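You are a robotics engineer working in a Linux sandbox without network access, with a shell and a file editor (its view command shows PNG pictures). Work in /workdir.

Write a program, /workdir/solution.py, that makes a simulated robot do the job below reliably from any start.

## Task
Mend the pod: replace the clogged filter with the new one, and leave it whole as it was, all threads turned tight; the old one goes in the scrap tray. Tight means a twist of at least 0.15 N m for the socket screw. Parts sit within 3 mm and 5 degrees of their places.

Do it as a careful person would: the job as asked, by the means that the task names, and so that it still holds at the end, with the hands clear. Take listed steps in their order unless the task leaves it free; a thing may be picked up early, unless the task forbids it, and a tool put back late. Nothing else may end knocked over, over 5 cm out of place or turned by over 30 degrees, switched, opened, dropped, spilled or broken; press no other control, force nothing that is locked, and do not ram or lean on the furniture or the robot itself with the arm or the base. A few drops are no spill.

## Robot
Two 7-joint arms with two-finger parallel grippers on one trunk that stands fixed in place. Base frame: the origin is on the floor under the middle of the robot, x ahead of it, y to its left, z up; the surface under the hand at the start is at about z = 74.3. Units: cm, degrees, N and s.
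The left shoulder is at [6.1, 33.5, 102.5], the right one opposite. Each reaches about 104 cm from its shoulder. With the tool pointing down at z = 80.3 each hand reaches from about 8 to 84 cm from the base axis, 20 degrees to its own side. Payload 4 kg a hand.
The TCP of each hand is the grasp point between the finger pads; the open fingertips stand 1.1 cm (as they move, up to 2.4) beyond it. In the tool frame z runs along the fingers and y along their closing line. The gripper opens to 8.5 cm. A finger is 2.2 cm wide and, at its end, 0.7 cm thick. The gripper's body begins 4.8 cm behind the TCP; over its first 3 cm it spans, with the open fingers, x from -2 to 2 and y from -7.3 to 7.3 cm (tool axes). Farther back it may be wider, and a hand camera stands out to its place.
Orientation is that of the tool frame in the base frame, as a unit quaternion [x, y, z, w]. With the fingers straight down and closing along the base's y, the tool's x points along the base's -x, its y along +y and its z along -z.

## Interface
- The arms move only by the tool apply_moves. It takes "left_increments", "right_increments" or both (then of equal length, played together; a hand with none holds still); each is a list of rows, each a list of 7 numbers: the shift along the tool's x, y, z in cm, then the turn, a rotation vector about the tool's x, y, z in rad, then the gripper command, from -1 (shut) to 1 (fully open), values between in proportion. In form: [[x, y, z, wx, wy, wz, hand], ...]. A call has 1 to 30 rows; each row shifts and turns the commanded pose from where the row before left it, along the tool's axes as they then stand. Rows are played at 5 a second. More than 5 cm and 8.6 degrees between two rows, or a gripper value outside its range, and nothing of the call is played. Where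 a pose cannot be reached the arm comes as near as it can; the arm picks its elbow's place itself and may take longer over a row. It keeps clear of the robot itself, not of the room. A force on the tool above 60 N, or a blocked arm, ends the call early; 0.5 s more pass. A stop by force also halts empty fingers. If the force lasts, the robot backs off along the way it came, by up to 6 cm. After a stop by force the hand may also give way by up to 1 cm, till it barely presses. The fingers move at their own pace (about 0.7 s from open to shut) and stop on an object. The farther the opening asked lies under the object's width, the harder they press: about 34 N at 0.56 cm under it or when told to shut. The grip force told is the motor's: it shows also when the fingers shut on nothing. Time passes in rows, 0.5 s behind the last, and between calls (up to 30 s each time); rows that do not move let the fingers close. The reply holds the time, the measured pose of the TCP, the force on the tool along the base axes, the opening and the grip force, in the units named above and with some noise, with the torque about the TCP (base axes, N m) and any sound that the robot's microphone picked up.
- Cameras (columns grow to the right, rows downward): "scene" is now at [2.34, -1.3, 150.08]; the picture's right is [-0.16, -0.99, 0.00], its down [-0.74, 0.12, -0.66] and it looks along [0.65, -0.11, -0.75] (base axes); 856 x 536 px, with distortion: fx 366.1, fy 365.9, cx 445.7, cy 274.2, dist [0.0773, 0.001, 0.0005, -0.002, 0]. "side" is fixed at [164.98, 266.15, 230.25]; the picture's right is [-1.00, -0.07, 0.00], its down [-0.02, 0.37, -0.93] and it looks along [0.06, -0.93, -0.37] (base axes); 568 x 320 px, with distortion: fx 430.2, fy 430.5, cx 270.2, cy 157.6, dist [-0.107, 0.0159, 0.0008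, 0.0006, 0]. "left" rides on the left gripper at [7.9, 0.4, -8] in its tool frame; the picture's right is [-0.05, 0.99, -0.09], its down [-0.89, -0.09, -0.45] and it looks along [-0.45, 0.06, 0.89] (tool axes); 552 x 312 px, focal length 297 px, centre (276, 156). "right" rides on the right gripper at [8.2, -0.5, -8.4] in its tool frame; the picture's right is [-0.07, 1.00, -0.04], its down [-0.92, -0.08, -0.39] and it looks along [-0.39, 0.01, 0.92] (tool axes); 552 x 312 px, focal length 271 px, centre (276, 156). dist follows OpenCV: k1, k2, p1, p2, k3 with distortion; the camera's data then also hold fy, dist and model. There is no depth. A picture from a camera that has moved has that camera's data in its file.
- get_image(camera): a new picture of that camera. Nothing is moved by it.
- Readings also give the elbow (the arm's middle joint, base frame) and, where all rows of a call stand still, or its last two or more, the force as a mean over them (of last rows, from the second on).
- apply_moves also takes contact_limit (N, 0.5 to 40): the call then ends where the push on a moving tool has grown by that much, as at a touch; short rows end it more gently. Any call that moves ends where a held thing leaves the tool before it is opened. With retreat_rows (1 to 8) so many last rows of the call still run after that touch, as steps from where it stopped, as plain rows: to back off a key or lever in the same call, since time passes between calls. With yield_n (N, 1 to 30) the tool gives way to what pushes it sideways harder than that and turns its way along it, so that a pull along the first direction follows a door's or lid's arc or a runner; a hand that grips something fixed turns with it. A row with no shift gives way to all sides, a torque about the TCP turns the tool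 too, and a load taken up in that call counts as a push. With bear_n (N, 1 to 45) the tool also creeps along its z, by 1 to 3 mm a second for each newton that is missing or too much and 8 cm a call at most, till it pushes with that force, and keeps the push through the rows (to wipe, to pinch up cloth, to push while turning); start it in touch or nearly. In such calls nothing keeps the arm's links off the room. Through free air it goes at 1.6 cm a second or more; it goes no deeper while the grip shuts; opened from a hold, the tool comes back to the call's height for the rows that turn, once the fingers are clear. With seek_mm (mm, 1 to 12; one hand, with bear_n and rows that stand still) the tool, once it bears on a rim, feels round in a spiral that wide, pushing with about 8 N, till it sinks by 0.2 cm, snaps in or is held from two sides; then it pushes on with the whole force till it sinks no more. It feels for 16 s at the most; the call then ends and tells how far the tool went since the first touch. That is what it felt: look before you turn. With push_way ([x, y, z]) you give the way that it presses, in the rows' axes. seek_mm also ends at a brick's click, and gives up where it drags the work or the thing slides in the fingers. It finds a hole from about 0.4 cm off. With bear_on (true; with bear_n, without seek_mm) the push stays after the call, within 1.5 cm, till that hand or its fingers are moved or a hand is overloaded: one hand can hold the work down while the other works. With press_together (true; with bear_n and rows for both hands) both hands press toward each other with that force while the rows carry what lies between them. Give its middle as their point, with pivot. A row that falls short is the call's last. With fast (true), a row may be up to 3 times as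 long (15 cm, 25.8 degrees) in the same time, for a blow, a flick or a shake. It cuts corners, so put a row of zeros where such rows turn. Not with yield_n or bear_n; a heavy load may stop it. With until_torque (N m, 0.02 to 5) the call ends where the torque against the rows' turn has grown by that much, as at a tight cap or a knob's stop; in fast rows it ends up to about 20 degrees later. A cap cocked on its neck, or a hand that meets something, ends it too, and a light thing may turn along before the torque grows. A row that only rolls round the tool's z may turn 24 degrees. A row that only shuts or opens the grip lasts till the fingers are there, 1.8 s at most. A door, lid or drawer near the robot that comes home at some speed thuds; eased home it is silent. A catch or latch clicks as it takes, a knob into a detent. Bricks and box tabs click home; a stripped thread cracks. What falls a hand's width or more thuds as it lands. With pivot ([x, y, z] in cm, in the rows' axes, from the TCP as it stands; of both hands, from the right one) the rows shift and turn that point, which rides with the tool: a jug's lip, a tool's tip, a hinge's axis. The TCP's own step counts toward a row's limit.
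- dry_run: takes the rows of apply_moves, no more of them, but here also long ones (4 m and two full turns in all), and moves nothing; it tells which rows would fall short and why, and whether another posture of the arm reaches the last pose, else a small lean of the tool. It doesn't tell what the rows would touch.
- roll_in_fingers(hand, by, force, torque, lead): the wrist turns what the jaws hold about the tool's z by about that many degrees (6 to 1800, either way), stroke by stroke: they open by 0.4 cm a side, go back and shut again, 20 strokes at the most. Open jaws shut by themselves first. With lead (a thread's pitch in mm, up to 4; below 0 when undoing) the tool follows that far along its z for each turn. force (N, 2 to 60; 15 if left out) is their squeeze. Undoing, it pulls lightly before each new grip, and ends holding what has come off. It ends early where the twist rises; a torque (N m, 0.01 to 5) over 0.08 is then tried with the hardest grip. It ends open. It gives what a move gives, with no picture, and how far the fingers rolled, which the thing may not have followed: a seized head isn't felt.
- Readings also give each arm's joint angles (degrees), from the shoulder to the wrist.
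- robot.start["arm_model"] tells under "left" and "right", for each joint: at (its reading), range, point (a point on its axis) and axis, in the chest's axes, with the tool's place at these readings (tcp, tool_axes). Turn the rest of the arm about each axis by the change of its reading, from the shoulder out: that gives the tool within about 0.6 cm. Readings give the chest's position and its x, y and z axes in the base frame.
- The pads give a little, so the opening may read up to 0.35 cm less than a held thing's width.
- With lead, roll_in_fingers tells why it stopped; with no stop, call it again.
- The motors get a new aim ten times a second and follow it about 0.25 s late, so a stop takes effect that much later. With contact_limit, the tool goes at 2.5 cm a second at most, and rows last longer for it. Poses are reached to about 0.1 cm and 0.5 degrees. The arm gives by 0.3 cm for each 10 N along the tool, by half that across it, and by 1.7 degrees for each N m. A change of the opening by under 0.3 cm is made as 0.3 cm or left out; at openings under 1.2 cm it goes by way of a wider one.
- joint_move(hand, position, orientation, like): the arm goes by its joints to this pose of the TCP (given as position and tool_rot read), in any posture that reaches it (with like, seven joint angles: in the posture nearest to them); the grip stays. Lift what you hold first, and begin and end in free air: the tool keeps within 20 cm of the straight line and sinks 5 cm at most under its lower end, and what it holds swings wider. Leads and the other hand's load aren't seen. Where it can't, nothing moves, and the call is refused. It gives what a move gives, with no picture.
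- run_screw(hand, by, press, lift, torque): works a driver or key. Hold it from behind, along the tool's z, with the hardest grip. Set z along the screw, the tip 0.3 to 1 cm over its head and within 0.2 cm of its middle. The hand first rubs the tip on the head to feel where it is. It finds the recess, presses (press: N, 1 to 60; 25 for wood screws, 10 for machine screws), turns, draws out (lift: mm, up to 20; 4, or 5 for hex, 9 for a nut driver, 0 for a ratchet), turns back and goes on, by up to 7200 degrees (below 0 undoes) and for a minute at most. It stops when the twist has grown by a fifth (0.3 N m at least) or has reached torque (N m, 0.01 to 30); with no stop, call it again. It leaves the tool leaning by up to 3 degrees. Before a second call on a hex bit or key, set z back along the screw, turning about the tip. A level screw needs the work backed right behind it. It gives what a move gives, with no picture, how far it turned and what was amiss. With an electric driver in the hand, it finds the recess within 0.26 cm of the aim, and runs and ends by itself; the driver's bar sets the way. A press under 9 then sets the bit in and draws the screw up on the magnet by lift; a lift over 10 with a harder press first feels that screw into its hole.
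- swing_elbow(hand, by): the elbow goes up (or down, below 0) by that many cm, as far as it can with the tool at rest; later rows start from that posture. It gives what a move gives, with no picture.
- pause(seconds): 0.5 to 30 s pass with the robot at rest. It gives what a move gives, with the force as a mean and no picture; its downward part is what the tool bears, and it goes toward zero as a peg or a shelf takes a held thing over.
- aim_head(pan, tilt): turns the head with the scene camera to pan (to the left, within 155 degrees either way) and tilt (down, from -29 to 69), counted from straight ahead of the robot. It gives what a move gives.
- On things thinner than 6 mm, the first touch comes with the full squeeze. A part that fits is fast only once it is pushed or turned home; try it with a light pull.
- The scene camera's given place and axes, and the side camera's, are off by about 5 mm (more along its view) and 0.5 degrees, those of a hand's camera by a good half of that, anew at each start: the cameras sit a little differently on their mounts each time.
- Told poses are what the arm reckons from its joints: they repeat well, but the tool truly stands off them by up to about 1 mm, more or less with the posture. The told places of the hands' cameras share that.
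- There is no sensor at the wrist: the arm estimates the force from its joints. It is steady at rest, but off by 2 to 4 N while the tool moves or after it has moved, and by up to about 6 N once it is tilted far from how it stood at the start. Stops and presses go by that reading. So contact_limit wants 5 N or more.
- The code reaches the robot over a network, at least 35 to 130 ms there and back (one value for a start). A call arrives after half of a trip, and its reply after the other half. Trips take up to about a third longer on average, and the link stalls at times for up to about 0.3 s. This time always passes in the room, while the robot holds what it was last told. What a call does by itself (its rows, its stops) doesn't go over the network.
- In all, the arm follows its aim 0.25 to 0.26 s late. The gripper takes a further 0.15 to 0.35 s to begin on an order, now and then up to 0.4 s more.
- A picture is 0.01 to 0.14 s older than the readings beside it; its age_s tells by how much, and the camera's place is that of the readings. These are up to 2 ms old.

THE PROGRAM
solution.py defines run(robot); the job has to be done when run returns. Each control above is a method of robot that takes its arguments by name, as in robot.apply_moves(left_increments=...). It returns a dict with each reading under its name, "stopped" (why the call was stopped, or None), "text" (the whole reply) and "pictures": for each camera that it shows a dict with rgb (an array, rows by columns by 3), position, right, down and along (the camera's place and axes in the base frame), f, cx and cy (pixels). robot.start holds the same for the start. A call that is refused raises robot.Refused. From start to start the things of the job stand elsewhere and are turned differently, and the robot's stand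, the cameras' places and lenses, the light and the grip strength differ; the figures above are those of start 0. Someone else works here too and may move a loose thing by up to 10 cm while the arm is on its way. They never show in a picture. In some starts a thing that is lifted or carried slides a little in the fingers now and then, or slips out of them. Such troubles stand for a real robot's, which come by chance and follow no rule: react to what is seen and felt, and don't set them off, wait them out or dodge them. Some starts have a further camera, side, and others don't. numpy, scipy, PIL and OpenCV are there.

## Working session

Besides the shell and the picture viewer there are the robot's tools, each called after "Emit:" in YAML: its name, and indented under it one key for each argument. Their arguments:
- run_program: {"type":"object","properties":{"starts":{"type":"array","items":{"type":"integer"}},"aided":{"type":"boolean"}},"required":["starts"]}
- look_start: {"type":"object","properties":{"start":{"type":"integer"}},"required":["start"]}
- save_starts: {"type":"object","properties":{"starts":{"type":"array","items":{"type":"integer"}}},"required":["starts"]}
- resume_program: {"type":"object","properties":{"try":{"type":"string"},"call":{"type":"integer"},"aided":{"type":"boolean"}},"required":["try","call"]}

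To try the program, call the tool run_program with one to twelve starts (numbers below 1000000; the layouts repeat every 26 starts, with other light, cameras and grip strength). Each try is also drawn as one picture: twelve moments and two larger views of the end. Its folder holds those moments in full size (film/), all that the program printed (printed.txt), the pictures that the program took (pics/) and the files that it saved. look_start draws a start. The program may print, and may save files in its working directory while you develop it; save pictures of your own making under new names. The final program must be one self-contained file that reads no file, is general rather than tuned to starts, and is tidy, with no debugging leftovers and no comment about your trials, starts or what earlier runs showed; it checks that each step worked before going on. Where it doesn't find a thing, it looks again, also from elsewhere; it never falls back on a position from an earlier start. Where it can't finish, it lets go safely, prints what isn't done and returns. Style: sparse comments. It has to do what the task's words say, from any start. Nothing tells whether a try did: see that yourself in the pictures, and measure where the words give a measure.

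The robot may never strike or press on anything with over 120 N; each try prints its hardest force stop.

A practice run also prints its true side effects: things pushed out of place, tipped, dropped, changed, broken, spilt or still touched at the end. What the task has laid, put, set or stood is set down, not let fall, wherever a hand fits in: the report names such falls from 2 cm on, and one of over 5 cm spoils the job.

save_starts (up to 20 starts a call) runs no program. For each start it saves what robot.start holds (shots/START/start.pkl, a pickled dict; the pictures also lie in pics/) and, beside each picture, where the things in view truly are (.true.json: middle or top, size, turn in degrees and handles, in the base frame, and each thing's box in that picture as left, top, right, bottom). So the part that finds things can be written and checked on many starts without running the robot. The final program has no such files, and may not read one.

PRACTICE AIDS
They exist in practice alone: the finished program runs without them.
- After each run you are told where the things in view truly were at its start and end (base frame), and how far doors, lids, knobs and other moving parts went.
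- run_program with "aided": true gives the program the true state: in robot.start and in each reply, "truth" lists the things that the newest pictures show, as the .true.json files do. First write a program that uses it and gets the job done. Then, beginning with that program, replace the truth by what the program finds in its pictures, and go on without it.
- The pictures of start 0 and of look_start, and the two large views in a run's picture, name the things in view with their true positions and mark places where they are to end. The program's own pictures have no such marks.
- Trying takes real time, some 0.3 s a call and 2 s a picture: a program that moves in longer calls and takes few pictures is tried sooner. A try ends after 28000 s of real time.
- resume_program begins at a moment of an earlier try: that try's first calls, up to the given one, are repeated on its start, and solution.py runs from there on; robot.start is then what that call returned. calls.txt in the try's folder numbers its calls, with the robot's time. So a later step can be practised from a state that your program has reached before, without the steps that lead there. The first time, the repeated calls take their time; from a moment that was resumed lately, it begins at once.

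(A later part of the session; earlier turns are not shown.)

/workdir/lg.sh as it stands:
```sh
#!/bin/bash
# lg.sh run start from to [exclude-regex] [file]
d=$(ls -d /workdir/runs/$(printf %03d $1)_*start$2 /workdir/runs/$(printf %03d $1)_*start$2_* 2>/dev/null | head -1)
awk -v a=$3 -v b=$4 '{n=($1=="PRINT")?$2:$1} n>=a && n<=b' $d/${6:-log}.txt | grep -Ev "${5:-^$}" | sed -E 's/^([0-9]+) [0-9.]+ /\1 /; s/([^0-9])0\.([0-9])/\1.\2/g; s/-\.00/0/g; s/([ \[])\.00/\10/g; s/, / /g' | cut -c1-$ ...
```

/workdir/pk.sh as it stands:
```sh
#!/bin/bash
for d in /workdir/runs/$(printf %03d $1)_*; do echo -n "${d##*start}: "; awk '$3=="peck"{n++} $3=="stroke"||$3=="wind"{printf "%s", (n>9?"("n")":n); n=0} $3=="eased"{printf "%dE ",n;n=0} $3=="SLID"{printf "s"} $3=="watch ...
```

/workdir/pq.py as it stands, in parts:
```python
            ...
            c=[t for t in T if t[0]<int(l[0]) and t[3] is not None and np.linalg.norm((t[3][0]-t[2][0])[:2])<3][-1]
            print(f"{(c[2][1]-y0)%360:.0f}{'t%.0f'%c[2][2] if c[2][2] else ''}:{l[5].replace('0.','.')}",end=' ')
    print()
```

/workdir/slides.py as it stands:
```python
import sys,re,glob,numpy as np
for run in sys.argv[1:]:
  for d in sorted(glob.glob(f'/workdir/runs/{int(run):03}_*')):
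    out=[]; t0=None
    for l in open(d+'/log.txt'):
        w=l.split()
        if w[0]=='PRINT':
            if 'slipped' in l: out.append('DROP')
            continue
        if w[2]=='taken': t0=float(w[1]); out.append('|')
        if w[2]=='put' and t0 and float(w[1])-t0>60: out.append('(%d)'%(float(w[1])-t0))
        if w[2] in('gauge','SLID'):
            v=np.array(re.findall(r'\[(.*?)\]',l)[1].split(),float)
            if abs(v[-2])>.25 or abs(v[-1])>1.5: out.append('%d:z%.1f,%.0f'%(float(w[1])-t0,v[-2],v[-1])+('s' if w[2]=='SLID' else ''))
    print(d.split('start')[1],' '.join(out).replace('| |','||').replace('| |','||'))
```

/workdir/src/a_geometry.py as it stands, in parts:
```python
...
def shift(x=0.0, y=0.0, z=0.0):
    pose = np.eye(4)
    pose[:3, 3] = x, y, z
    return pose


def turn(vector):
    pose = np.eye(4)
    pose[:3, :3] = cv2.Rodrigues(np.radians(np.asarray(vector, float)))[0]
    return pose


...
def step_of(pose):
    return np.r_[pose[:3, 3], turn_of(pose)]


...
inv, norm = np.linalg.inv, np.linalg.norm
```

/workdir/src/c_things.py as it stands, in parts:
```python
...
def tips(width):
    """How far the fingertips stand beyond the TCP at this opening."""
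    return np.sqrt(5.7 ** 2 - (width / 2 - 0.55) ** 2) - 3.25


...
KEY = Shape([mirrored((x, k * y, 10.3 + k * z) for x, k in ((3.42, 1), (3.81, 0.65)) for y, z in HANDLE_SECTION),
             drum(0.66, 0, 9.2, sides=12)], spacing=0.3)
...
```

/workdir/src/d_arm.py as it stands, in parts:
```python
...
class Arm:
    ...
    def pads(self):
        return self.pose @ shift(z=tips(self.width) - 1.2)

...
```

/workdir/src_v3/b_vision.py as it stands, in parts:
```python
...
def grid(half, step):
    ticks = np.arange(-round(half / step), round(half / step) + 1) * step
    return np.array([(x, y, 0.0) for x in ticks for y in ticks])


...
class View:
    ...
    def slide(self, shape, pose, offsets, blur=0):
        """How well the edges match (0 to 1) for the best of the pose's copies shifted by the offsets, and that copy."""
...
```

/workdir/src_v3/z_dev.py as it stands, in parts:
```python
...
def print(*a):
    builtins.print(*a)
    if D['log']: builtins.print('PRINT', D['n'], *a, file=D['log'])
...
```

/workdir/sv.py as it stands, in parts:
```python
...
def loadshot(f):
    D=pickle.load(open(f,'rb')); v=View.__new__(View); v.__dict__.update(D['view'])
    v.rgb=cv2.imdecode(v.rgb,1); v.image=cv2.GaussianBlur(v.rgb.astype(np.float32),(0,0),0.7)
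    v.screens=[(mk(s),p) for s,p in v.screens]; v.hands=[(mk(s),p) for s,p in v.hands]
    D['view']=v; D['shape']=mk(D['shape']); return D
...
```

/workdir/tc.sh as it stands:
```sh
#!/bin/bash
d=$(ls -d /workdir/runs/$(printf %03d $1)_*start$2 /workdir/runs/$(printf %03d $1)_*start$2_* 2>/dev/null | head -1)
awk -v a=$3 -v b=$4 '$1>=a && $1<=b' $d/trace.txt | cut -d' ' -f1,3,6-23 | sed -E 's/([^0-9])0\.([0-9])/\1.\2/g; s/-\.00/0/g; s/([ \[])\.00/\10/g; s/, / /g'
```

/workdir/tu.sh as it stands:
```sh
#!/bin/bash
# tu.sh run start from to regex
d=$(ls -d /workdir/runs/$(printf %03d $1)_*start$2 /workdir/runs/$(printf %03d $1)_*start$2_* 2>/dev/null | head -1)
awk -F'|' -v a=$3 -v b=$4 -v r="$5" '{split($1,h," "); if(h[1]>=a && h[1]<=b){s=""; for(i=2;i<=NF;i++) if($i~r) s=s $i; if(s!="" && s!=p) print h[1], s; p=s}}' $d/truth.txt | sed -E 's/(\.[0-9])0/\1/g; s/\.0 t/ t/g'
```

Emit:
run_program:
  starts: [0,1,2,3,5,6,9,10,11,14]
  aided: true

```text
start 0: the program ran to its end; ended at 428 s after 241 calls; force stops 0; side effects: none; picture: runs/033_start0/film.png
truly, at the start (base frame, cm): new filter middle [67.8, -27.1, 75.8], turned -43.0 degrees; suction plate middle [69.9, -2.7, 82.1], turned -100.0 degrees; socket screw middle [71.0, 3.5, 81.0], turned -100.0 degrees; socket screw middle [68.8, -8.9, 81.0], turned -100.0 degrees; scrap tray top [58.6, -19.1, 74.7], turned 148.0 degrees; scrap tray middle [58.6, -19.1, 75.7], turned 148.0 degrees; tee handle hex key middle [74.6, 27.4, 80.6], turned -100.0 degrees
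truly, at the end (base frame, cm): new filter middle [67.8, -27.1, 75.8], turned -43.0 degrees; suction plate middle [69.9, -2.7, 82.1], turned -100.0 degrees; socket screw middle [71.0, 3.5, 81.0], turned -100.0 degrees; socket screw middle [68.8, -8.9, 81.0], turned -100.0 degrees; scrap tray top [58.6, -19.1, 74.7], turned 148.0 degrees
Trying again: the key does not show in the fingers.
Trying again: no hand can take the hex key where it is.
Trying again: no hand can take the hex key where it is.
Trying again: no hand can take the hex key where it is.
Trying again: no hand can take the hex key where it is.
Trying again: no hand can take the hex key where it is.
Trying again: no hand can take the hex key where it is.
Trying again: no hand can take the hex key where it is.
Trying again: no hand can take the hex key where it is.
Trying again: no hand can take the hex key where it is.
Stopped: no hand can take the hex key where it is. Not done: undo the screws; take out the first screw; take out the second screw; take off the suction plate; take off the touch valve; put the clogged filter in the scrap tray; fit the new filter; fit the touch valve; fit the suction plate; put in the first screw; put in the second screw; tighten the screws and put the key back.
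t 427.6 calls 241 cpu 30

start 1: the program ran to its end; ended at 1148 s after 810 calls; force stops 0; side effects: none; picture: runs/033_start1/film.png
truly, at the start (base frame, cm): new filter middle [59.8, 8.7, 75.5], turned -35.0 degrees; suction plate middle [67.3, 20.3, 81.9], turned -82.0 degrees; socket screw middle [66.4, 26.5, 80.8], turned -82.0 degrees; socket screw middle [68.2, 14.0, 80.8], turned -82.0 degrees; scrap tray top [65.8, -14.7, 74.4], turned -69.0 degrees; tee handle hex key middle [62.6, 50.4, 80.3], turned -82.0 degrees; scrap tray middle [65.8, -14.7, 75.6], turned -69.0 degrees
truly, at the end (base frame, cm): suction plate middle [67.4, 20.3, 81.9], turned -82.0 degrees; socket screw middle [66.4, 26.5, 80.8], turned 92.0 degrees; socket screw middle [68.2, 14.0, 80.8], turned -55.0 degrees; clogged filter middle [65.8, -14.6, 75.9], turned -69.0 degrees; scrap tray top [65.8, -14.7, 74.4], turned -69.0 degrees; tee handle hex key middle [62.5, 50.4, 80.3], turned -82.0 degrees
Trying again: the left hand met resistance.
The pod is mended.
t 1148.4 calls 810 cpu 30

start 2: the program ran to its end; ended at 578 s after 325 calls; force stops 0; side effects: none; picture: runs/033_start2/film.png
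truly, at the start (base frame, cm): new filter middle [79.1, -7.3, 76.2], turned 169.0 degrees; suction plate middle [68.0, 16.4, 82.5], turned -75.0 degrees; socket screw middle [66.4, 22.5, 81.4], turned -75.0 degrees; socket screw middle [69.6, 10.3, 81.4], turned -75.0 degrees; scrap tray top [68.5, -17.6, 75.1], turned -71.0 degrees; tee handle hex key middle [59.8, 45.8, 81.0], turned -75.0 degrees; scrap tray middle [68.5, -17.6, 76.2], turned -71.0 degrees
truly, at the end (base frame, cm): new filter middle [79.1, -7.3, 76.2], turned 169.0 degrees; touch valve middle [68.0, 16.4, 83.1], turned -75.0 degrees; suction plate middle [68.0, 16.4, 82.5], turned -75.0 degrees; socket screw middle [69.6, 10.3, 81.9], turned -24.0 degrees; scrap tray top [68.5, -17.6, 75.1], turned -71.0 degrees; tee handle hex key middle [59.8, 45.7, 81.0], turned -76.0 degrees
Trying again: the key has shifted in the fingers.
Trying again: no hand can take the socket screw where it is.
Trying again: no hand can take the socket screw where it is.
Trying again: no hand can take the socket screw where it is.
Trying again: no hand can take the socket screw where it is.
Trying again: no hand can take the socket screw where it is.
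Trying again: no hand can take the socket screw where it is.
Trying again: the right arm was stopped on its way.
Trying again: the right arm was stopped on its way.
Trying again: the right arm was stopped on its way.
Trying again: the right arm was stopped on its way.
Stopped: the right arm was stopped on its way. Not done: take out the second screw; take off the suction plate; take off the touch valve; put the clogged filter in the scrap tray; fit the new filter; fit the touch valve; fit the suction plate; put in the first screw; put in the second screw; tighten the screws and put the key back.
t 578.0 calls 325 cpu 35

start 3: the program ran to its end; ended at 632 s after 378 calls; force stops 0; side effects: none; picture: runs/033_start3/film.png
truly, at the start (base frame, cm): new filter middle [69.1, -10.5, 75.7], turned -29.0 degrees; suction plate middle [66.4, 15.2, 82.1], turned -82.0 degrees; socket screw middle [65.6, 21.4, 81.0], turned -82.0 degrees; socket screw middle [67.2, 8.9, 81.0], turned -82.0 degrees; scrap tray top [56.5, -6.4, 74.6], turned -88.0 degrees; tee handle hex key middle [61.9, 45.3, 80.5], turned -82.0 degrees; scrap tray middle [56.5, -6.4, 75.7], turned -88.0 degrees
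truly, at the end (base frame, cm): new filter middle [69.1, -10.5, 75.7], turned -29.0 degrees; touch valve middle [64.4, 18.0, 81.8], turned -76.0 degrees; suction plate middle [54.0, 15.1, 75.9], turned -82.0 degrees; socket screw middle [62.7, 39.9, 79.4], turned 125.0 degrees; socket screw middle [63.2, 35.9, 79.4], turned 25.0 degrees; clogged filter middle [66.4, 15.2, 80.3], turned -82.0 degrees; scrap tray top [56.5, -6.4, 74.6], turned -88.0 degrees; tee handle hex key middle [61.9, 45.3, 80.5], turned -82.0 degrees
Trying again: the key has shifted in the fingers.
Trying again: the touch valve slipped out of the fingers.
Trying again: no hand can take the touch valve where it is.
Stopped: the touch valve is nowhere to be seen. Not done: take off the touch valve; put the clogged filter in the scrap tray; fit the new filter; fit the touch valve; fit the suction plate; put in the first screw; put in the second screw; tighten the screws and put the key back.
t 632.1 calls 378 cpu 24

start 5: the program ran to its end; ended at 719 s after 481 calls; force stops 0; side effects: none; picture: runs/033_start5/film.png
truly, at the start (base frame, cm): new filter middle [71.4, 29.8, 75.8], turned -138.0 degrees; suction plate middle [70.9, 13.7, 82.1], turned -80.0 degrees; socket screw middle [69.7, 19.9, 81.0], turned -80.0 degrees; socket screw middle [72.0, 7.5, 81.0], turned -80.0 degrees; scrap tray top [73.8, -19.4, 74.7], turned -95.0 degrees; tee handle hex key middle [65.0, 43.6, 80.6], turned -80.0 degrees; scrap tray middle [73.8, -19.4, 75.8], turned -95.0 degrees
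truly, at the end (base frame, cm): new filter middle [71.4, 29.8, 75.8], turned -138.0 degrees; suction plate middle [70.9, 13.7, 82.1], turned -80.0 degrees; socket screw middle [66.0, 38.3, 79.4], turned 97.0 degrees; socket screw middle [71.9, 7.5, 81.5], turned -1.0 degrees; scrap tray top [73.8, -19.4, 74.7], turned -95.0 degrees; tee handle hex key middle [65.0, 43.6, 80.6], turned -80.0 degrees
Trying again: no hand can take the socket screw where it is.
Trying again: no hand can take the socket screw where it is.
Trying again: no hand can take the socket screw where it is.
Trying again: no hand can take the socket screw where it is.
Trying again: no hand can take the socket screw where it is.
Trying again: no hand can take the socket screw where it is.
Trying again: no hand can take the socket screw where it is.
Trying again: no hand can take the socket screw where it is.
Trying again: no hand can take the socket screw where it is.
Trying again: no hand can take the socket screw where it is.
Stopped: no hand can take the socket screw where it is. Not done: take out the second screw; take off the suction plate; take off the touch valve; put the clogged filter in the scrap tray; fit the new filter; fit the touch valve; fit the suction plate; put in the first screw; put in the second screw; tighten the screws and put the key back.
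t 719.0 calls 481 cpu 46

start 6: the program ran to its end; ended at 1741 s after 1077 calls; force stops 0; side effects: none; picture: runs/033_start6/film.png
truly, at the start (base frame, cm): new filter middle [56.8, -0.8, 74.6], turned -176.0 degrees; suction plate middle [68.1, 23.9, 81.0], turned -87.0 degrees; socket screw middle [67.8, 30.2, 79.9], turned -87.0 degrees; socket screw middle [68.5, 17.6, 79.9], turned -87.0 degrees; scrap tray top [73.4, 2.1, 73.5], turned -81.0 degrees; tee handle hex key middle [65.9, 54.3, 79.4], turned -87.0 degrees
truly, at the end (base frame, cm): new filter middle [56.8, -0.8, 74.6], turned -176.0 degrees; suction plate middle [68.1, 23.9, 81.0], turned -87.0 degrees; socket screw middle [67.9, 30.5, 80.4], turned 149.0 degrees; socket screw middle [68.5, 17.6, 79.9], turned -87.0 degrees; scrap tray top [73.4, 2.1, 73.5], turned -81.0 degrees; tee handle hex key middle [46.0, 59.3, 74.2], turned 26.0 degrees
Trying again: the key does not go into the socket.
Trying again: the key does not go into the socket.
Trying again: the key does not go into the socket.
Trying again: the key does not go into the socket.
Trying again: the key does not show in the fingers.
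Trying again: no hand can take the hex key where it is.
Trying again: no hand can take the hex key where it is.
Trying again: no hand can take the hex key where it is.
Trying again: no hand can take the hex key where it is.
Trying again: no hand can take the hex key where it is.
Stopped: no hand can take the hex key where it is. Not done: undo the screws; take out the first screw; take out the second screw; take off the suction plate; take off the touch valve; put the clogged filter in the scrap tray; fit the new filter; fit the touch valve; fit the suction plate; put in the first screw; put in the second screw; tighten the screws and put the key back.
t 1740.9 calls 1077 cpu 53

start 9: the program ran to its end; ended at 1354 s after 1123 calls; force stops 0; side effects: none; picture: runs/033_start9/film.png
truly, at the start (base frame, cm): new filter middle [75.4, 12.7, 75.4], turned 131.0 degrees; suction plate middle [68.4, -3.3, 81.7], turned -95.0 degrees; socket screw middle [68.9, 3.0, 80.6], turned -95.0 degrees; socket screw middle [67.9, -9.6, 80.6], turned -95.0 degrees; scrap tray top [68.3, -26.5, 74.3], turned -69.0 degrees; tee handle hex key middle [70.4, 27.2, 80.2], turned -95.0 degrees; scrap tray middle [68.3, -26.5, 75.3], turned -69.0 degrees
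truly, at the end (base frame, cm): new filter middle [68.5, -3.3, 80.0], turned 127.0 degrees; suction plate middle [68.4, -3.2, 81.7], turned -95.0 degrees; socket screw middle [68.9, 3.0, 80.6], turned 122.0 degrees; socket screw middle [67.9, -9.6, 80.6], turned -34.0 degrees; clogged filter middle [68.4, -26.4, 75.8], turned -158.0 degrees; scrap tray top [68.3, -26.5, 74.3], turned -69.0 degrees
Trying again: the right hand met resistance.
The pod is mended.
t 1353.6 calls 1123 cpu 45

start 10: the program ran to its end; ended at 1685 s after 1257 calls; force stops 0; side effects: none; picture: runs/033_start10/film.png
truly, at the start (base frame, cm): new filter middle [64.3, 1.4, 75.6], turned 146.0 degrees; suction plate middle [70.6, -9.2, 81.9], turned -98.0 degrees; socket screw middle [71.5, -3.0, 80.8], turned -98.0 degrees; socket screw middle [69.6, -15.5, 80.8], turned -98.0 degrees; scrap tray top [58.1, -42.1, 74.5], turned -119.0 degrees; tee handle hex key middle [74.6, 21.0, 80.4], turned -98.0 degrees; scrap tray middle [58.1, -42.1, 75.6], turned -119.0 degrees
truly, at the end (base frame, cm): new filter middle [70.6, -9.2, 80.2], turned 172.0 degrees; suction plate middle [70.6, -9.2, 81.9], turned -98.0 degrees; socket screw middle [71.5, -3.0, 80.8], turned -53.0 degrees; socket screw middle [69.6, -15.5, 80.8], turned 109.0 degrees; clogged filter middle [58.3, -42.2, 76.0], turned 148.0 degrees; scrap tray top [58.1, -42.1, 74.5], turned -119.0 degrees; scrap tray middle [58.1, -42.1, 75.6], turned -119.0 degrees
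Trying again: the clogged filter slipped out of the fingers.
Trying again: the socket screw cannot be put there as it is held.
The pod is mended.
t 1685.1 calls 1257 cpu 48

start 11: the program ran to its end; ended at 1190 s after 861 calls; force stops 0; side effects: none; picture: runs/033_start11/film.png
truly, at the start (base frame, cm): new filter middle [76.3, 19.4, 75.8], turned -56.0 degrees; suction plate middle [70.0, 16.6, 82.2], turned -84.0 degrees; socket screw middle [69.4, 22.9, 81.1], turned -84.0 degrees; socket screw middle [70.6, 10.3, 81.1], turned -84.0 degrees; scrap tray top [67.3, -16.3, 74.7], turned -66.0 degrees; tee handle hex key middle [66.5, 46.9, 80.6], turned -84.0 degrees; scrap tray middle [67.3, -16.3, 75.8], turned -66.0 degrees
truly, at the end (base frame, cm): new filter middle [70.0, 16.5, 80.4], turned -110.0 degrees; suction plate middle [70.0, 16.6, 82.2], turned -84.0 degrees; socket screw middle [69.4, 22.9, 81.1], turned -44.0 degrees; socket screw middle [70.6, 10.3, 81.1], turned -97.0 degrees; clogged filter middle [67.3, -16.3, 76.2], turned -66.0 degrees; scrap tray top [67.3, -16.3, 74.7], turned -66.0 degrees; tee handle hex key middle [66.5, 46.8, 80.6], turned -84.0 degrees
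Trying again: the key cannot be turned as it is held.
Trying again: the key cannot be turned as it is held.
The pod is mended.
t 1190.1 calls 861 cpu 31

start 14: the program ran to its end; ended at 1128 s after 788 calls; force stops 0; side effects: none; picture: runs/033_start14/film.png
truly, at the start (base frame, cm): new filter middle [71.8, 25.8, 75.4], turned -16.0 degrees; suction plate middle [64.2, 23.2, 81.7], turned -81.0 degrees; socket screw middle [63.3, 29.5, 80.6], turned -81.0 degrees; socket screw middle [65.2, 17.0, 80.6], turned -81.0 degrees; scrap tray top [73.4, 0.7, 74.3], turned -122.0 degrees; tee handle hex key middle [59.2, 53.3, 80.2], turned -81.0 degrees
truly, at the end (base frame, cm): new filter middle [64.3, 23.2, 80.0], turned 53.0 degrees; suction plate middle [64.2, 23.2, 81.7], turned -81.0 degrees; socket screw middle [63.3, 29.5, 80.6], turned -29.0 degrees; socket screw middle [65.2, 17.0, 80.6], turned -67.0 degrees; clogged filter middle [73.4, 0.7, 75.8], turned -32.0 degrees; scrap tray top [73.4, 0.7, 74.3], turned -122.0 degrees; tee handle hex key middle [59.2, 53.3, 80.2], turned -82.0 degrees
Trying again: the left hand met resistance.
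The pod is mended.
t 1128.3 calls 788 cpu 31
```

```bash
cd /workdir && ./pk.sh 33 | sed -E 's/(\[![0-9]+\] )(\[![0-9]+\] ){3,}/\1... /g' | cut -c1-250; for s in 0 1 2 3 5 6 9 10 11 14; do grep -E " pod \[|felt|feel" runs/033_start$s/log.txt | grep -v spot | sed -E 's/.* pod \[.*ERR (\[[^]]*\]).*/\1/; s/.*feel ([0-9]+).*/p\1/; s/.*felt ([-0-9.]+).*/f\1/; s/0\././g' | head -12| tr '\n' ' '; echo; done
```

```text
0:  K33: w[!52] ... 
1:  K57: w4111111 w1111111 w S32:[!250]  S30: P29: V23: F28: F28:rrrr V28: P28: S29: S32: K57: w1111111E  w1111111E  w[!809] [!810] 
10:  K41: w4111111111111 w111111511231211111111111211 wr S22:s S22: P24: V19: F19:[!575]  F23: F20:rr V19: P24: S23:[!684]  S22: S23:r K41: w211111111111E  w211111111111111111111111E  wr[!1256] [!1257] 
11:  K87: w2111111 w111111111 w S53: S58: P52: V51: F51: F51:r V51: P59: S53: S55: K88: w1111111E [!609]  w K88:[!643]  w K88: w1111111E  w[!860] [!861] 
14:  K97: w2111211 w1111111 w S56:[!241]  S54: P56: V47: F56: F46: V55: P56: S62: S55: K96: w1111111E  w2111111E  w[!787] [!788] 
2:  K95: w1111111 w111[!151]  w K95: w1111 w S48:[!273] ... 
3:  K40: w1111111 w111[!150]  w K40: w1111 w S21: S21:r P23: V19:[!329] ... 
5:  K54: w111111111 w21111111111111111111111111 w S32:[!377] ... 
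6:  K63: w(13)11[!328]  w K63: w[!537]  w K63: w[!746]  w K63: w[!955]  wr K63: w[!1045]  w[!1060] ... 
9:  K40: w1111111111111 w11111111111111111111111111 w S22:[!405]  S21: P23:s V23: F22: F23: V23: P23: S22: S23:r K39: w2111111111111E  w1111111111111111111111111E  w[!1122] [!1123] 
[.13 -.08 -.02] p168 f.07 [.13 -.07 .06] [-.02 -.07 -.07] p168 f-.01 [-.02 -.08 .05] 
[.12 -.04 -.09] p180 f-.02 [.12 -.04 -.11] [-.04 -.11 -.14] p156 f.10 [-.04 -.10 -.00] f.08 f.01 f-.01 f.06 
[-.02 -.02 -.10] p180 f.04 [-.02 -.02 -.06] [-.05 -.05 -.06] p156 f.19 [-.04 -.04 .14] f.10 f.07 f.08 
[.02 -.10 -.08] p180 f-.00 [.02 -.10 -.08] [-.04 -.02 -.15] p168 f.09 [-.04 -.04 .01] f.11 f.09 f.09 
[-.07 -.03 -.02] p180 f-.01 [-.07 -.02 -.03] [-.04 -.13 -.07] p156 f.14 [-.05 -.16 .12] f.01 f.05 
[-.03 -.05 -.26] p180 f.03 [-.03 -.05 -.23] [.02 .06 -.19] p156 f.24 [.00 .08 .02] f.12 f.13 f.14 f.12 
[-.01 .00 -.08] p180 f.00 [-.01 .00 -.08] [.06 .03 -.09] p168 f.14 [.07 .04 .06] f.08 f.00 f.05 f.04 
[-.05 -.02 .05] p180 f-.06 [-.06 -.03 -.01] [-.09 -.09 -.03] p168 f.07 [-.08 -.09 .06] f.01 f.11 f.13 f.03 
[-.03 .02 -.11] p180 f.01 [-.03 .02 -.10] [-.07 -.04 -.19] p156 f.08 [-.07 -.06 -.01] f.05 f.05 f.11 f-.01 
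[.04 .01 -.08] p180 f.01 [.04 .00 -.07] [.04 -.09 -.15] p156 f.13 [.03 -.15 .07] f.08 f.08 f.13 f.08 
```

```bash
cd /workdir && sed -i "s/:{l\[5\].replace('0.','.')}/:{l[4].replace('0.','.')}>{l[5].replace('0.','.')}/" pq.py; python3 pq.py 33 6 0 330; W=130 ./lg.sh 33 6 44 75; W=150 ./lg.sh 33 0 44 72 | head -22; python3 sv.py 33:0 15 33:6 16 s=1 c=2
```

```text
0:.03>.23 48:-.16>-.02 61:-.18>-.19 88:-.21>-.20 93:.00>-.03 144:-.19>-.19 163:-.06>-.07 223:-.22>-.22 241:-.17>-.17 269:-.22>-.20 290:-.18>-.19 315:-.21>.26 349:.31>.31 232:-.18>.30 111:.31>.31 352:.23>.23 351:.24>.24 351:-.25>-.25 357:.25>.23 48:.20>.17 108:-.34>-.37 155:-.29>-.31 211:-.41>-.42 247:-.35>-.36 279:-.39>-.38 302:-.36>-.37 327:-.35>-.35 345:-.34>-.35 352:-.35>-.34 23:-.34>-.34 59:-.39>-.37 107:-.36>-.36 131:-.36>-.32 172:-.33>.12 232:-.41>-.43 260:-.35>-.34 309:-.35>-.36 339:-.40>-.40 
44 follow hex key .76 [0 0 0 -.10 0 .01] ERR [-.09 -.03 -.18] yaw 3.3/3.0 tilt .5/0 #14
47 taken 2.10 63.80 ERR [-.09 -.10 -.18] yaw 3.4/3.0 tilt .5/0
49 watch 12.28 [[62.92 1.06 0] 13.85 -25.98] [-.48 .84 -.26] [-.82 .57 0]
52 reg .70 [.07 0 -.14]
52 reg .74 [-.03 -.07 -.01]
52 gauge [.63 .67] [-.09 -.01 .11 .65] ERR [-.04 -.02 -.03] yaw -125.2/235.0 tilt 1.0/1 #15
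58 felt .12 [-.80 1.40 -1.30]
61 reg .71 [.07 .01 -.13]
61 reg .75 [-.03 -.05 -.01]
61 gauge [.61 .67] [.05 -.01 .01 -.31] ERR [.01 .04 -.11] yaw -125.0/235.0 tilt .2/0 #16
64 reg .70 [.07 0 -.14]
64 reg .75 [-.03 -.05 -.01]
64 gauge [.66 .64] [.09 .02 -.02 -.47] ERR [-.02 .01 -.10] yaw -125.0/235.0 tilt .7/0 #17
67 peck True .03 .23 [0 0] [0 0 .12]
71 reg .71 [.08 0 -.15]
71 reg .75 [-.01 -.06 -.01]
71 gauge [.66 .60] [-.18 .03 .04 1.02] ERR [-.01 .02 -.06] yaw -125.1/235.0 tilt 1.3/1 #18
74 peck True -.16 -.02 [-.06 .05] [0 0 .12]
44 follow hex key .85 [0 0 0 -.01 -.07 .02] ERR [.16 -.01 .01] yaw -9.8/-10.0 tilt .3/0 #14
47 taken 2.10 33.60 ERR [.16 -.02 .01] yaw -10.2/-10.0 tilt .3/0
49 watch 11.30 [[46.17 -57.55 0] 14.37 112.32] [.93 .25 -.26] [-1.00 -.09 0]
52 reg .58 [.04 -.16 -.06]
52 reg .90 [.05 .03 -.01]
52 gauge [.24 .59] [-2.30 -.06 -1.25 14.26] ERR [-.13 1.00 .80] yaw -84.8/-85.0 tilt 13.9/1 #15
PRINT 52 Trying again: the key does not show in the fingers.
57 reply creep [stopped in row 14 (left hand): the force on the tool changed by as much as was asked; the commanded pose now lies on the row's line as
63 follow hex key .08 [0 0 0 -.17 .32 -6.20] ERR [5.29 -1.60 1.51] yaw -16.0/-22.0 tilt .3/101 #16
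63 spot hex key [] #17
66 follow hex key -.09 [0 0 0 -.22 .04 -1.34] at [74.77 27.41 80.61] tilt .4 #18
66 spot hex key [] #19
68 follow hex key .09 [0 0 0 -1.27 .44 -17.76] ERR [5.34 -1.50 1.50] yaw -27.6/-22.0 tilt 1.4/101 #20
68 spot hex key [] #21
70 follow hex key 0 [0 0 0 0 0 0] ERR [5.26 -1.61 1.51] yaw -9.8/-22.0 tilt .3/101 #22
70 spot hex key [] #23
72 follow hex key .02 [0 0 0 1.65 -.19 -3.17] ERR [5.21 -1.77 1.50] yaw -13.0/-22.0 tilt 1.6/101 #24
72 spot hex key [] #25
```

View /workdir/pics/a.png

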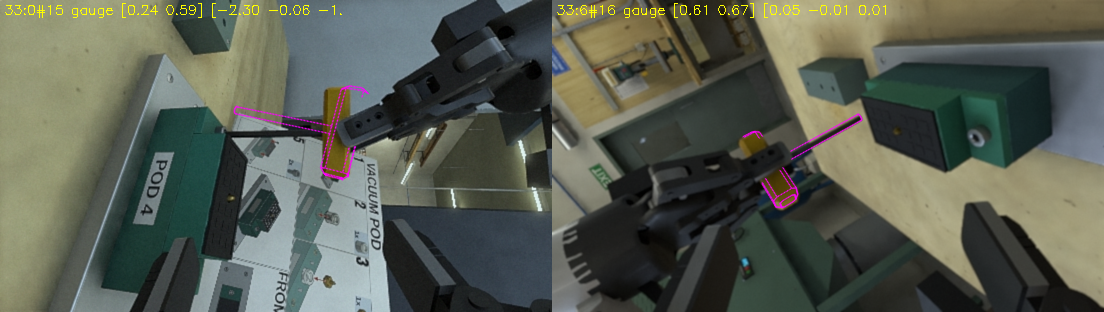

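```bash
cd /workdir && ./tu.sh 33 0 44 64 hexkey; ./tc.sh 33 0 46 58; cat > t6.py <<'EOF'
from sv import *
from c_things import *
np.set_printoptions(precision=2,suppress=True)
D=loadshot('runs/033_start0/s015.pkl'); v=D['view']; was=D['was']; tool=v.hands[1][1]; pads=tool@shift(z=tips(2.1)-1.2)
off=grid(1.6,.06)[:,[0,2,1]]@was[:3,:3].T
R=sorted(((*v.slide(KEY,pads@turn(Y*t)@inv(pads)@was,off,1),t) for t in np.arange(-15,15.1,1)),key=lambda g:-g[0])
for s,p,t in R[:4]: print('%.2f'%s,t,step_of(inv(was)@p),step_of(inv(pads)@p@inv(was)@pads))
EOF
python3 t6.py
```

```text
44  hexkey [74.6 27.4 80.6] y-100 t0 
51  hexkey [71.1 3.3 87.8] y-175 t1 
63  hexkey [69.5 29.0 79.1] y-112 t101
46 set_fingers [74.67 27.40 85.49] d [.03 -.03 -.06] [.13 .29 -.41] F [-.7 .3 .3] -.06 w 2.15 33.6
48 creep [74.63 27.41 91.18] d [-.01 -.02 .03] [.13 .29 -.41] F [.0 1.9 -3.9] -.23 w 2.21 33.8
49 move [71.09 3.55 94.92] d [-.05 .03 .63] [-.40 .13 .02] F [.7 2.5 6.2] -.19 w 2.21 34.2
50 move [60.85 -6.29 91.06] d [-.02 0 -.10] [.17 .18 -.14] F [.6 .6 1.6] .07 w 8.51 .0
53 creep [71.14 3.52 96.37] d [.02 -.01 -.24] [-.09 -.12 .30] F [1.3 1.8 -1.9] -.25 w 2.21 33.2
54 move [36.46 -50.43 111.87] d [.02 -.01 .08] [.11 -.03 -.12] F [.5 1.1 .9] -.02 w 8.51 .0
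55 move [74.74 26.73 92.34] d [.02 -.65 .85] [-1.78 -.34 -.21] F [-1.5 -6.1 9.5] -.09 w 2.24 33.5
56 move [62.86 30.98 87.02] d [.01 -.01 -.03] [.23 -.04 -.14] F [.5 1.3 -1.2] -.07 w 2.24 33.9
57 creep [62.82 30.93 81.31] d [-.04 -.05 7.00] [-.01 -.12 -.09] F [-2.2 -.6 2.8] .08 w 2.24 34.1
58 creep [62.83 30.94 81.31] d [.01 .01 .40] [.01 .11 0] F [-5.5 -.3 9.3] .03 w 2.24 33.4
0.34 -13.0 [-2.12 -0.01 -1.28 -0.03 13.    0.07] [ -0.65   0.01   1.48  -0.   -13.     0.  ]
0.34 -14.0 [-2.28 -0.01 -1.23 -0.03 14.    0.07] [ -0.65   0.01   1.48  -0.   -14.     0.  ]
0.31 -12.0 [-1.9  -0.01 -1.32 -0.03 12.    0.06] [ -0.6    0.01   1.51  -0.   -12.     0.  ]
0.28 14.0 [  0.74   0.    -1.45   0.03 -14.    -0.07] [-2.08  0.    0.86 -0.   14.    0.  ]
```

```bash
cd /workdir && python3 slides.py 33; W=170 ./lg.sh 33 3 324 340 | head -12; ./tc.sh 33 3 326 330; ./tu.sh 33 3 320 345 touval; W=170 ./lg.sh 33 10 570 600 | head -14; ./tc.sh 33 10 572 576; ./tu.sh 33 10 565 600 clofil; grep -h -A1 SLID runs/033_start{9,10}/log.txt | cut -c1-150; W=170 ./lg.sh 33 10 680 690
```

```text
0 | 13:z-1.2,14
1 | (320) ||||||||||| (407)
10 | 133:z-0.1,-2 312:z-0.1,-3 553:z-0.2,-3 (650) | 6:z0.2,2s |||| DROP |||||||| 390:z-0.1,-2 (583)
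11 | (300) ||||||||||| (206) || (219)
14 | (301) ||||||||||| (415)
2 | 39:z-0.6,0 166:z-0.4,0 (227) | (98) |
3 | 136:z-0.6,-0 194:z-0.6,-0 (227) | 96:z-0.7,0 (109) |||| DROP
5 | 117:z-0.4,-1 368:z-0.4,-0 (400) |
6 | 159:z-0.0,-2 174:z0.0,2 390:z-0.0,-2 402:z0.0,2 (499) | (310) | 259:z0.0,-2 (311) | 99:z0.1,2 110:z-0.1,-2 214:z0.0,2 225:z0.1,-2 259:z-0.0,2 (315) | 43:z0.0,2 96:z-0.1,-2
9 | (428) ||||||||||| (518)
324 follow touch valve .70 [.01 .02 0 0 0 0] ERR [0 -.07 -.03] yaw 7.6/8.0 tilt .0/0 #56
327 taken 2.30 19.80 ERR [0 -.06 -.03] yaw 8.0/8.0 tilt .2/0
329 reply move [stopped in row 5 (left hand): the held thing left the tool; the commanded pose is now the measured one]
PRINT 329 Trying again: the touch valve slipped out of the fingers.
332 follow touch valve 0 [-.01 .12 0 0 0 0] ERR [1.97 -2.76 .87] yaw 7.6/14.0 tilt .0/0 #57
332 spot touch valve [] #58
335 follow touch valve 0 [-.80 .36 0 0 0 0] ERR [1.15 -2.62 .87] yaw 7.6/14.0 tilt .0/0 #59
335 spot touch valve [] #60
337 follow touch valve 0 [.14 .41 0 0 0 0] ERR [2.08 -2.44 .87] yaw 7.6/14.0 tilt .0/0 #61
337 spot touch valve [.46] ERR [-4.51 -3.42 -6.47] yaw 137.3/14.0 tilt 90.0/0 #62
PRINT 337 Trying again: no hand can take the touch valve where it is.
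340 follow touch valve 0 [-.08 -.25 0 0 0 0] ERR [1.95 -3.13 .87] yaw 7.6/14.0 tilt .0/0 #63
326 set_fingers [66.39 15.15 84.46] d [-.02 -.01 -.01] [-.03 .12 .43] F [1.2 -.2 .4] .1 w 2.29 19.8
328 creep [66.45 15.06 86.26] d [.04 -.10 -.01] [-.03 .12 .30] F [1.9 -.3 -.7] .03 w 2.29 19.5
329 move [60.97 21.61 86.13] d [6.99 -8.39 7.17] [.01 -.43 -16.89] F [2.0 .0 .1] .04 w 1.68 .1
330 creep [60.96 21.56 88.14] d [-.01 -.05 .01] [.12 .10 -.11] F [1.4 -1.3 -.2] -.05 w 1.81 .0
321  touval [66.4 15.2 82.7] y-82 t0 
332  touval [64.4 18.0 81.8] y-76 t0 
570 follow clogged filter .79 [-.03 -.05 0 0 0 0] ERR [-.05 -.14 -.06] yaw -8.3/-9.0 tilt .0/0 #91
573 taken 3.00 19.90 ERR [-.10 -.08 -.06] yaw -8.4/-8.0 tilt .0/0
575 reply move [stopped in row 11 (right hand): the held thing left the tool; the commanded pose is now the measured one]
PRINT 575 Trying again: the clogged filter slipped out of the fingers.
578 tray [58.13 -42.08] [13.27 11.61] 61.61 .99
580 follow clogged filter 0 [0 0 0 0 0 0] ERR [8.35 22.66 4.54] yaw -8.3/-63.0 tilt .0/0 #92
580 spot clogged filter [.42 .55 .83] ERR [-.02 -.02 -.06] yaw -.0/-63.0 tilt .0/0 #93
580 plan clogged filter right [0 29.00] [0 -18.52] [58.13 -42.08 74.44]
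582 follow clogged filter .73 [-.05 -.01 0 0 0 0] ERR [-.08 -.03 -.06] yaw -.0/-63.0 tilt .0/0 #94
585 follow clogged filter .70 [-.05 -.03 0 0 0 0] ERR [-.13 -.06 -.06] yaw -.0/-63.0 tilt .0/0 #95
588 taken 3.00 23.30 ERR [-.13 -.05 -.06] yaw .0/-63.0 tilt .3/0
591 gauge [.69 .48 .70 .66 .56 .52] [.02 -.02 -.18] ERR [-.12 0 0] yaw -58.2/238.0 tilt .3/0 #96
595 put clogged filter [.06 -.02 0]
599 follow clogged filter .77 [.06 .04 0 0 0 0] ERR [-.11 .09 -.06] yaw -58.4/238.0 tilt .0/0 #97
572 set_fingers [70.50 -9.38 82.93] d [.02 -.03 .04] [.15 -.05 -.06] F [-1.1 -.6 .9] -.11 w 3.01 19.9
574 creep [70.48 -9.38 85.80] d [0 -.03 .11] [.05 -.10 -.06] F [-2.0 .7 -2.6] -.08 w 3.01 20.3
575 move [60.70 -35.37 84.50] d [2.60 6.71 4.17] [0 -.09 16.31] F [-.9 1.2 1.0] -.1 w 2.39 .1
576 creep [60.65 -35.43 86.48] d [-.05 -.06 -.02] [0 0 0] F [-1.0 -1.8 -.3] .01 w 2.39 .0
567  clofil [70.5 -9.2 80.2] y-99 t0 
573  clofil [70.6 -9.3 80.2] y-98 t0 
578  clofil [62.1 -32.0 75.6] y-153 t0 
591  clofil [58.2 -42.1 77.5] y148 t0 
599  clofil [58.3 -42.2 76.0] y148 t0 
438 595.0 SLID [0.83 0.84 0.81 0.83 0.67 0.45] [-0.08 0.02 -1.07] ERR [0.04 0.10 -0.08] yaw -5.1/-5.0 tilt 1.0/0 #71
438 595.0 hold ERR [0.05 0.09 -0.13] yaw -5.1/-5.0 tilt 1.1/0
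--
489 762.6 SLID [0.77 0.87 0.89 0.88 0.89 0.89] [-0.19 0.20 2.26] ERR [0.04 0.04 -0.46] yaw 111.2/240.0 tilt 2.4/0 #75
489 762.6 hold ERR [0.09 0.05 -0.44] yaw 111.2/240.0 tilt 2.4/0
680 follow socket screw .92 [-.04 -.03 0 0 0 0] ERR [-.05 -.03 -.01] yaw 111.4/240.0 tilt .0/0 #111
683 taken 1.30 23.30 ERR [-.07 -.02 -.11] yaw 111.1/240.0 tilt .2/0
PRINT 684 Trying again: the socket screw cannot be put there as it is held.
687 gauge [.60 .60 .65 .67 .63 .58] [-.04 -.02 -.12] ERR [-.12 0 -.04] yaw -8.3/121.0 tilt .5/1 #112
```

```bash
cd /workdir && W=200 ./lg.sh 33 1 242 258 'reply|follow'; ./tc.sh 33 1 249 249;  W=200 ./lg.sh 33 9 397 412 'reply|follow'; ./tc.sh 33 9 404 404; W=200 ./lg.sh 33 2 260 300 'follow|no hand' | head -8; W=200 ./lg.sh 33 5 350 380 'no hand' | grep -E 'plan|follow' | tail -4; for s in 1 9; do grep " pod \[" runs/033_start$s/log.txt | sed -n 3p | cut -c1-60; done
```

```text
244 STEP take out the second screw
244 plan socket screw left [12.00 -60.07] [12.00 -26.94] [63.97 40.97 78.04]
PRINT 250 Trying again: the left hand met resistance.
251 plan socket screw right [48.00 78.42] [48.00 21.43] [63.97 40.97 78.04]
249 creep [68.28 13.99 85.33] d [-.01 0 .40] [-.07 -.09 -.01] F [.2 1.0 5.5] -.05 w 2.88 .1
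398 STEP take out the second screw
398 plan socket screw right [36.00 80.64] [36.00 58.02] [69.60 17.69 77.87]
PRINT 405 Trying again: the right hand met resistance.
406 plan socket screw right [48.00 85.57] [48.00 61.79] [69.60 17.69 77.87]
404 creep [67.88 -10.28 84.35] d [.02 .02 .43] [.17 -.19 .03] F [1.1 .9 6.1] .28 w 2.89 .1
260 taken 1.30 48.80 ERR [0 .02 -.16] yaw 14.7/76.0 tilt .0/0
263 gauge [.43 .44 .56 .56 .50 .46] [0 .01 .02] ERR [-.08 -.08 -.17] yaw 164.6/251.0 tilt .3/1 #44
269 put socket screw [.04 .01 -.01]
273 STEP take out the second screw
276 spot socket screw [] #46
279 spot socket screw [.43 .44 .45] ERR [-24.31 -63.64 -6.65] yaw 39.4/66.0 tilt 90.0/0 #47
281 spot socket screw [.51 .58 .59] ERR [-11.57 -64.56 -6.65] yaw -76.2/66.0 tilt 90.0/0 #48
284 spot socket screw [] #49
356 plan socket screw left [12.00 -73.79] [12.00 71.14] [65.97 38.19 78.32]
358 follow socket screw .77 [.05 .01 0 0 0 0] ERR [-.04 .02 -.03] yaw 10.1/36.0 tilt .0/0 #57
361 follow socket screw .76 [.01 -.01 0 0 0 0] ERR [-.03 .01 -.03] yaw 10.1/36.0 tilt .0/0 #58
377 follow socket screw .76 [0 -.05 0 0 0 0] ERR [-.01 -.07 -.03] yaw 160.1/187.0 tilt .0/0 #60
17 34.6 pod [67.42 20.26 73.94 0.00 0.00 7.96] [0.81 0.85 0.
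17 36.2 pod [68.39 -3.30 73.77 0.00 0.00 -5.00] [0.92 0.80 0
```

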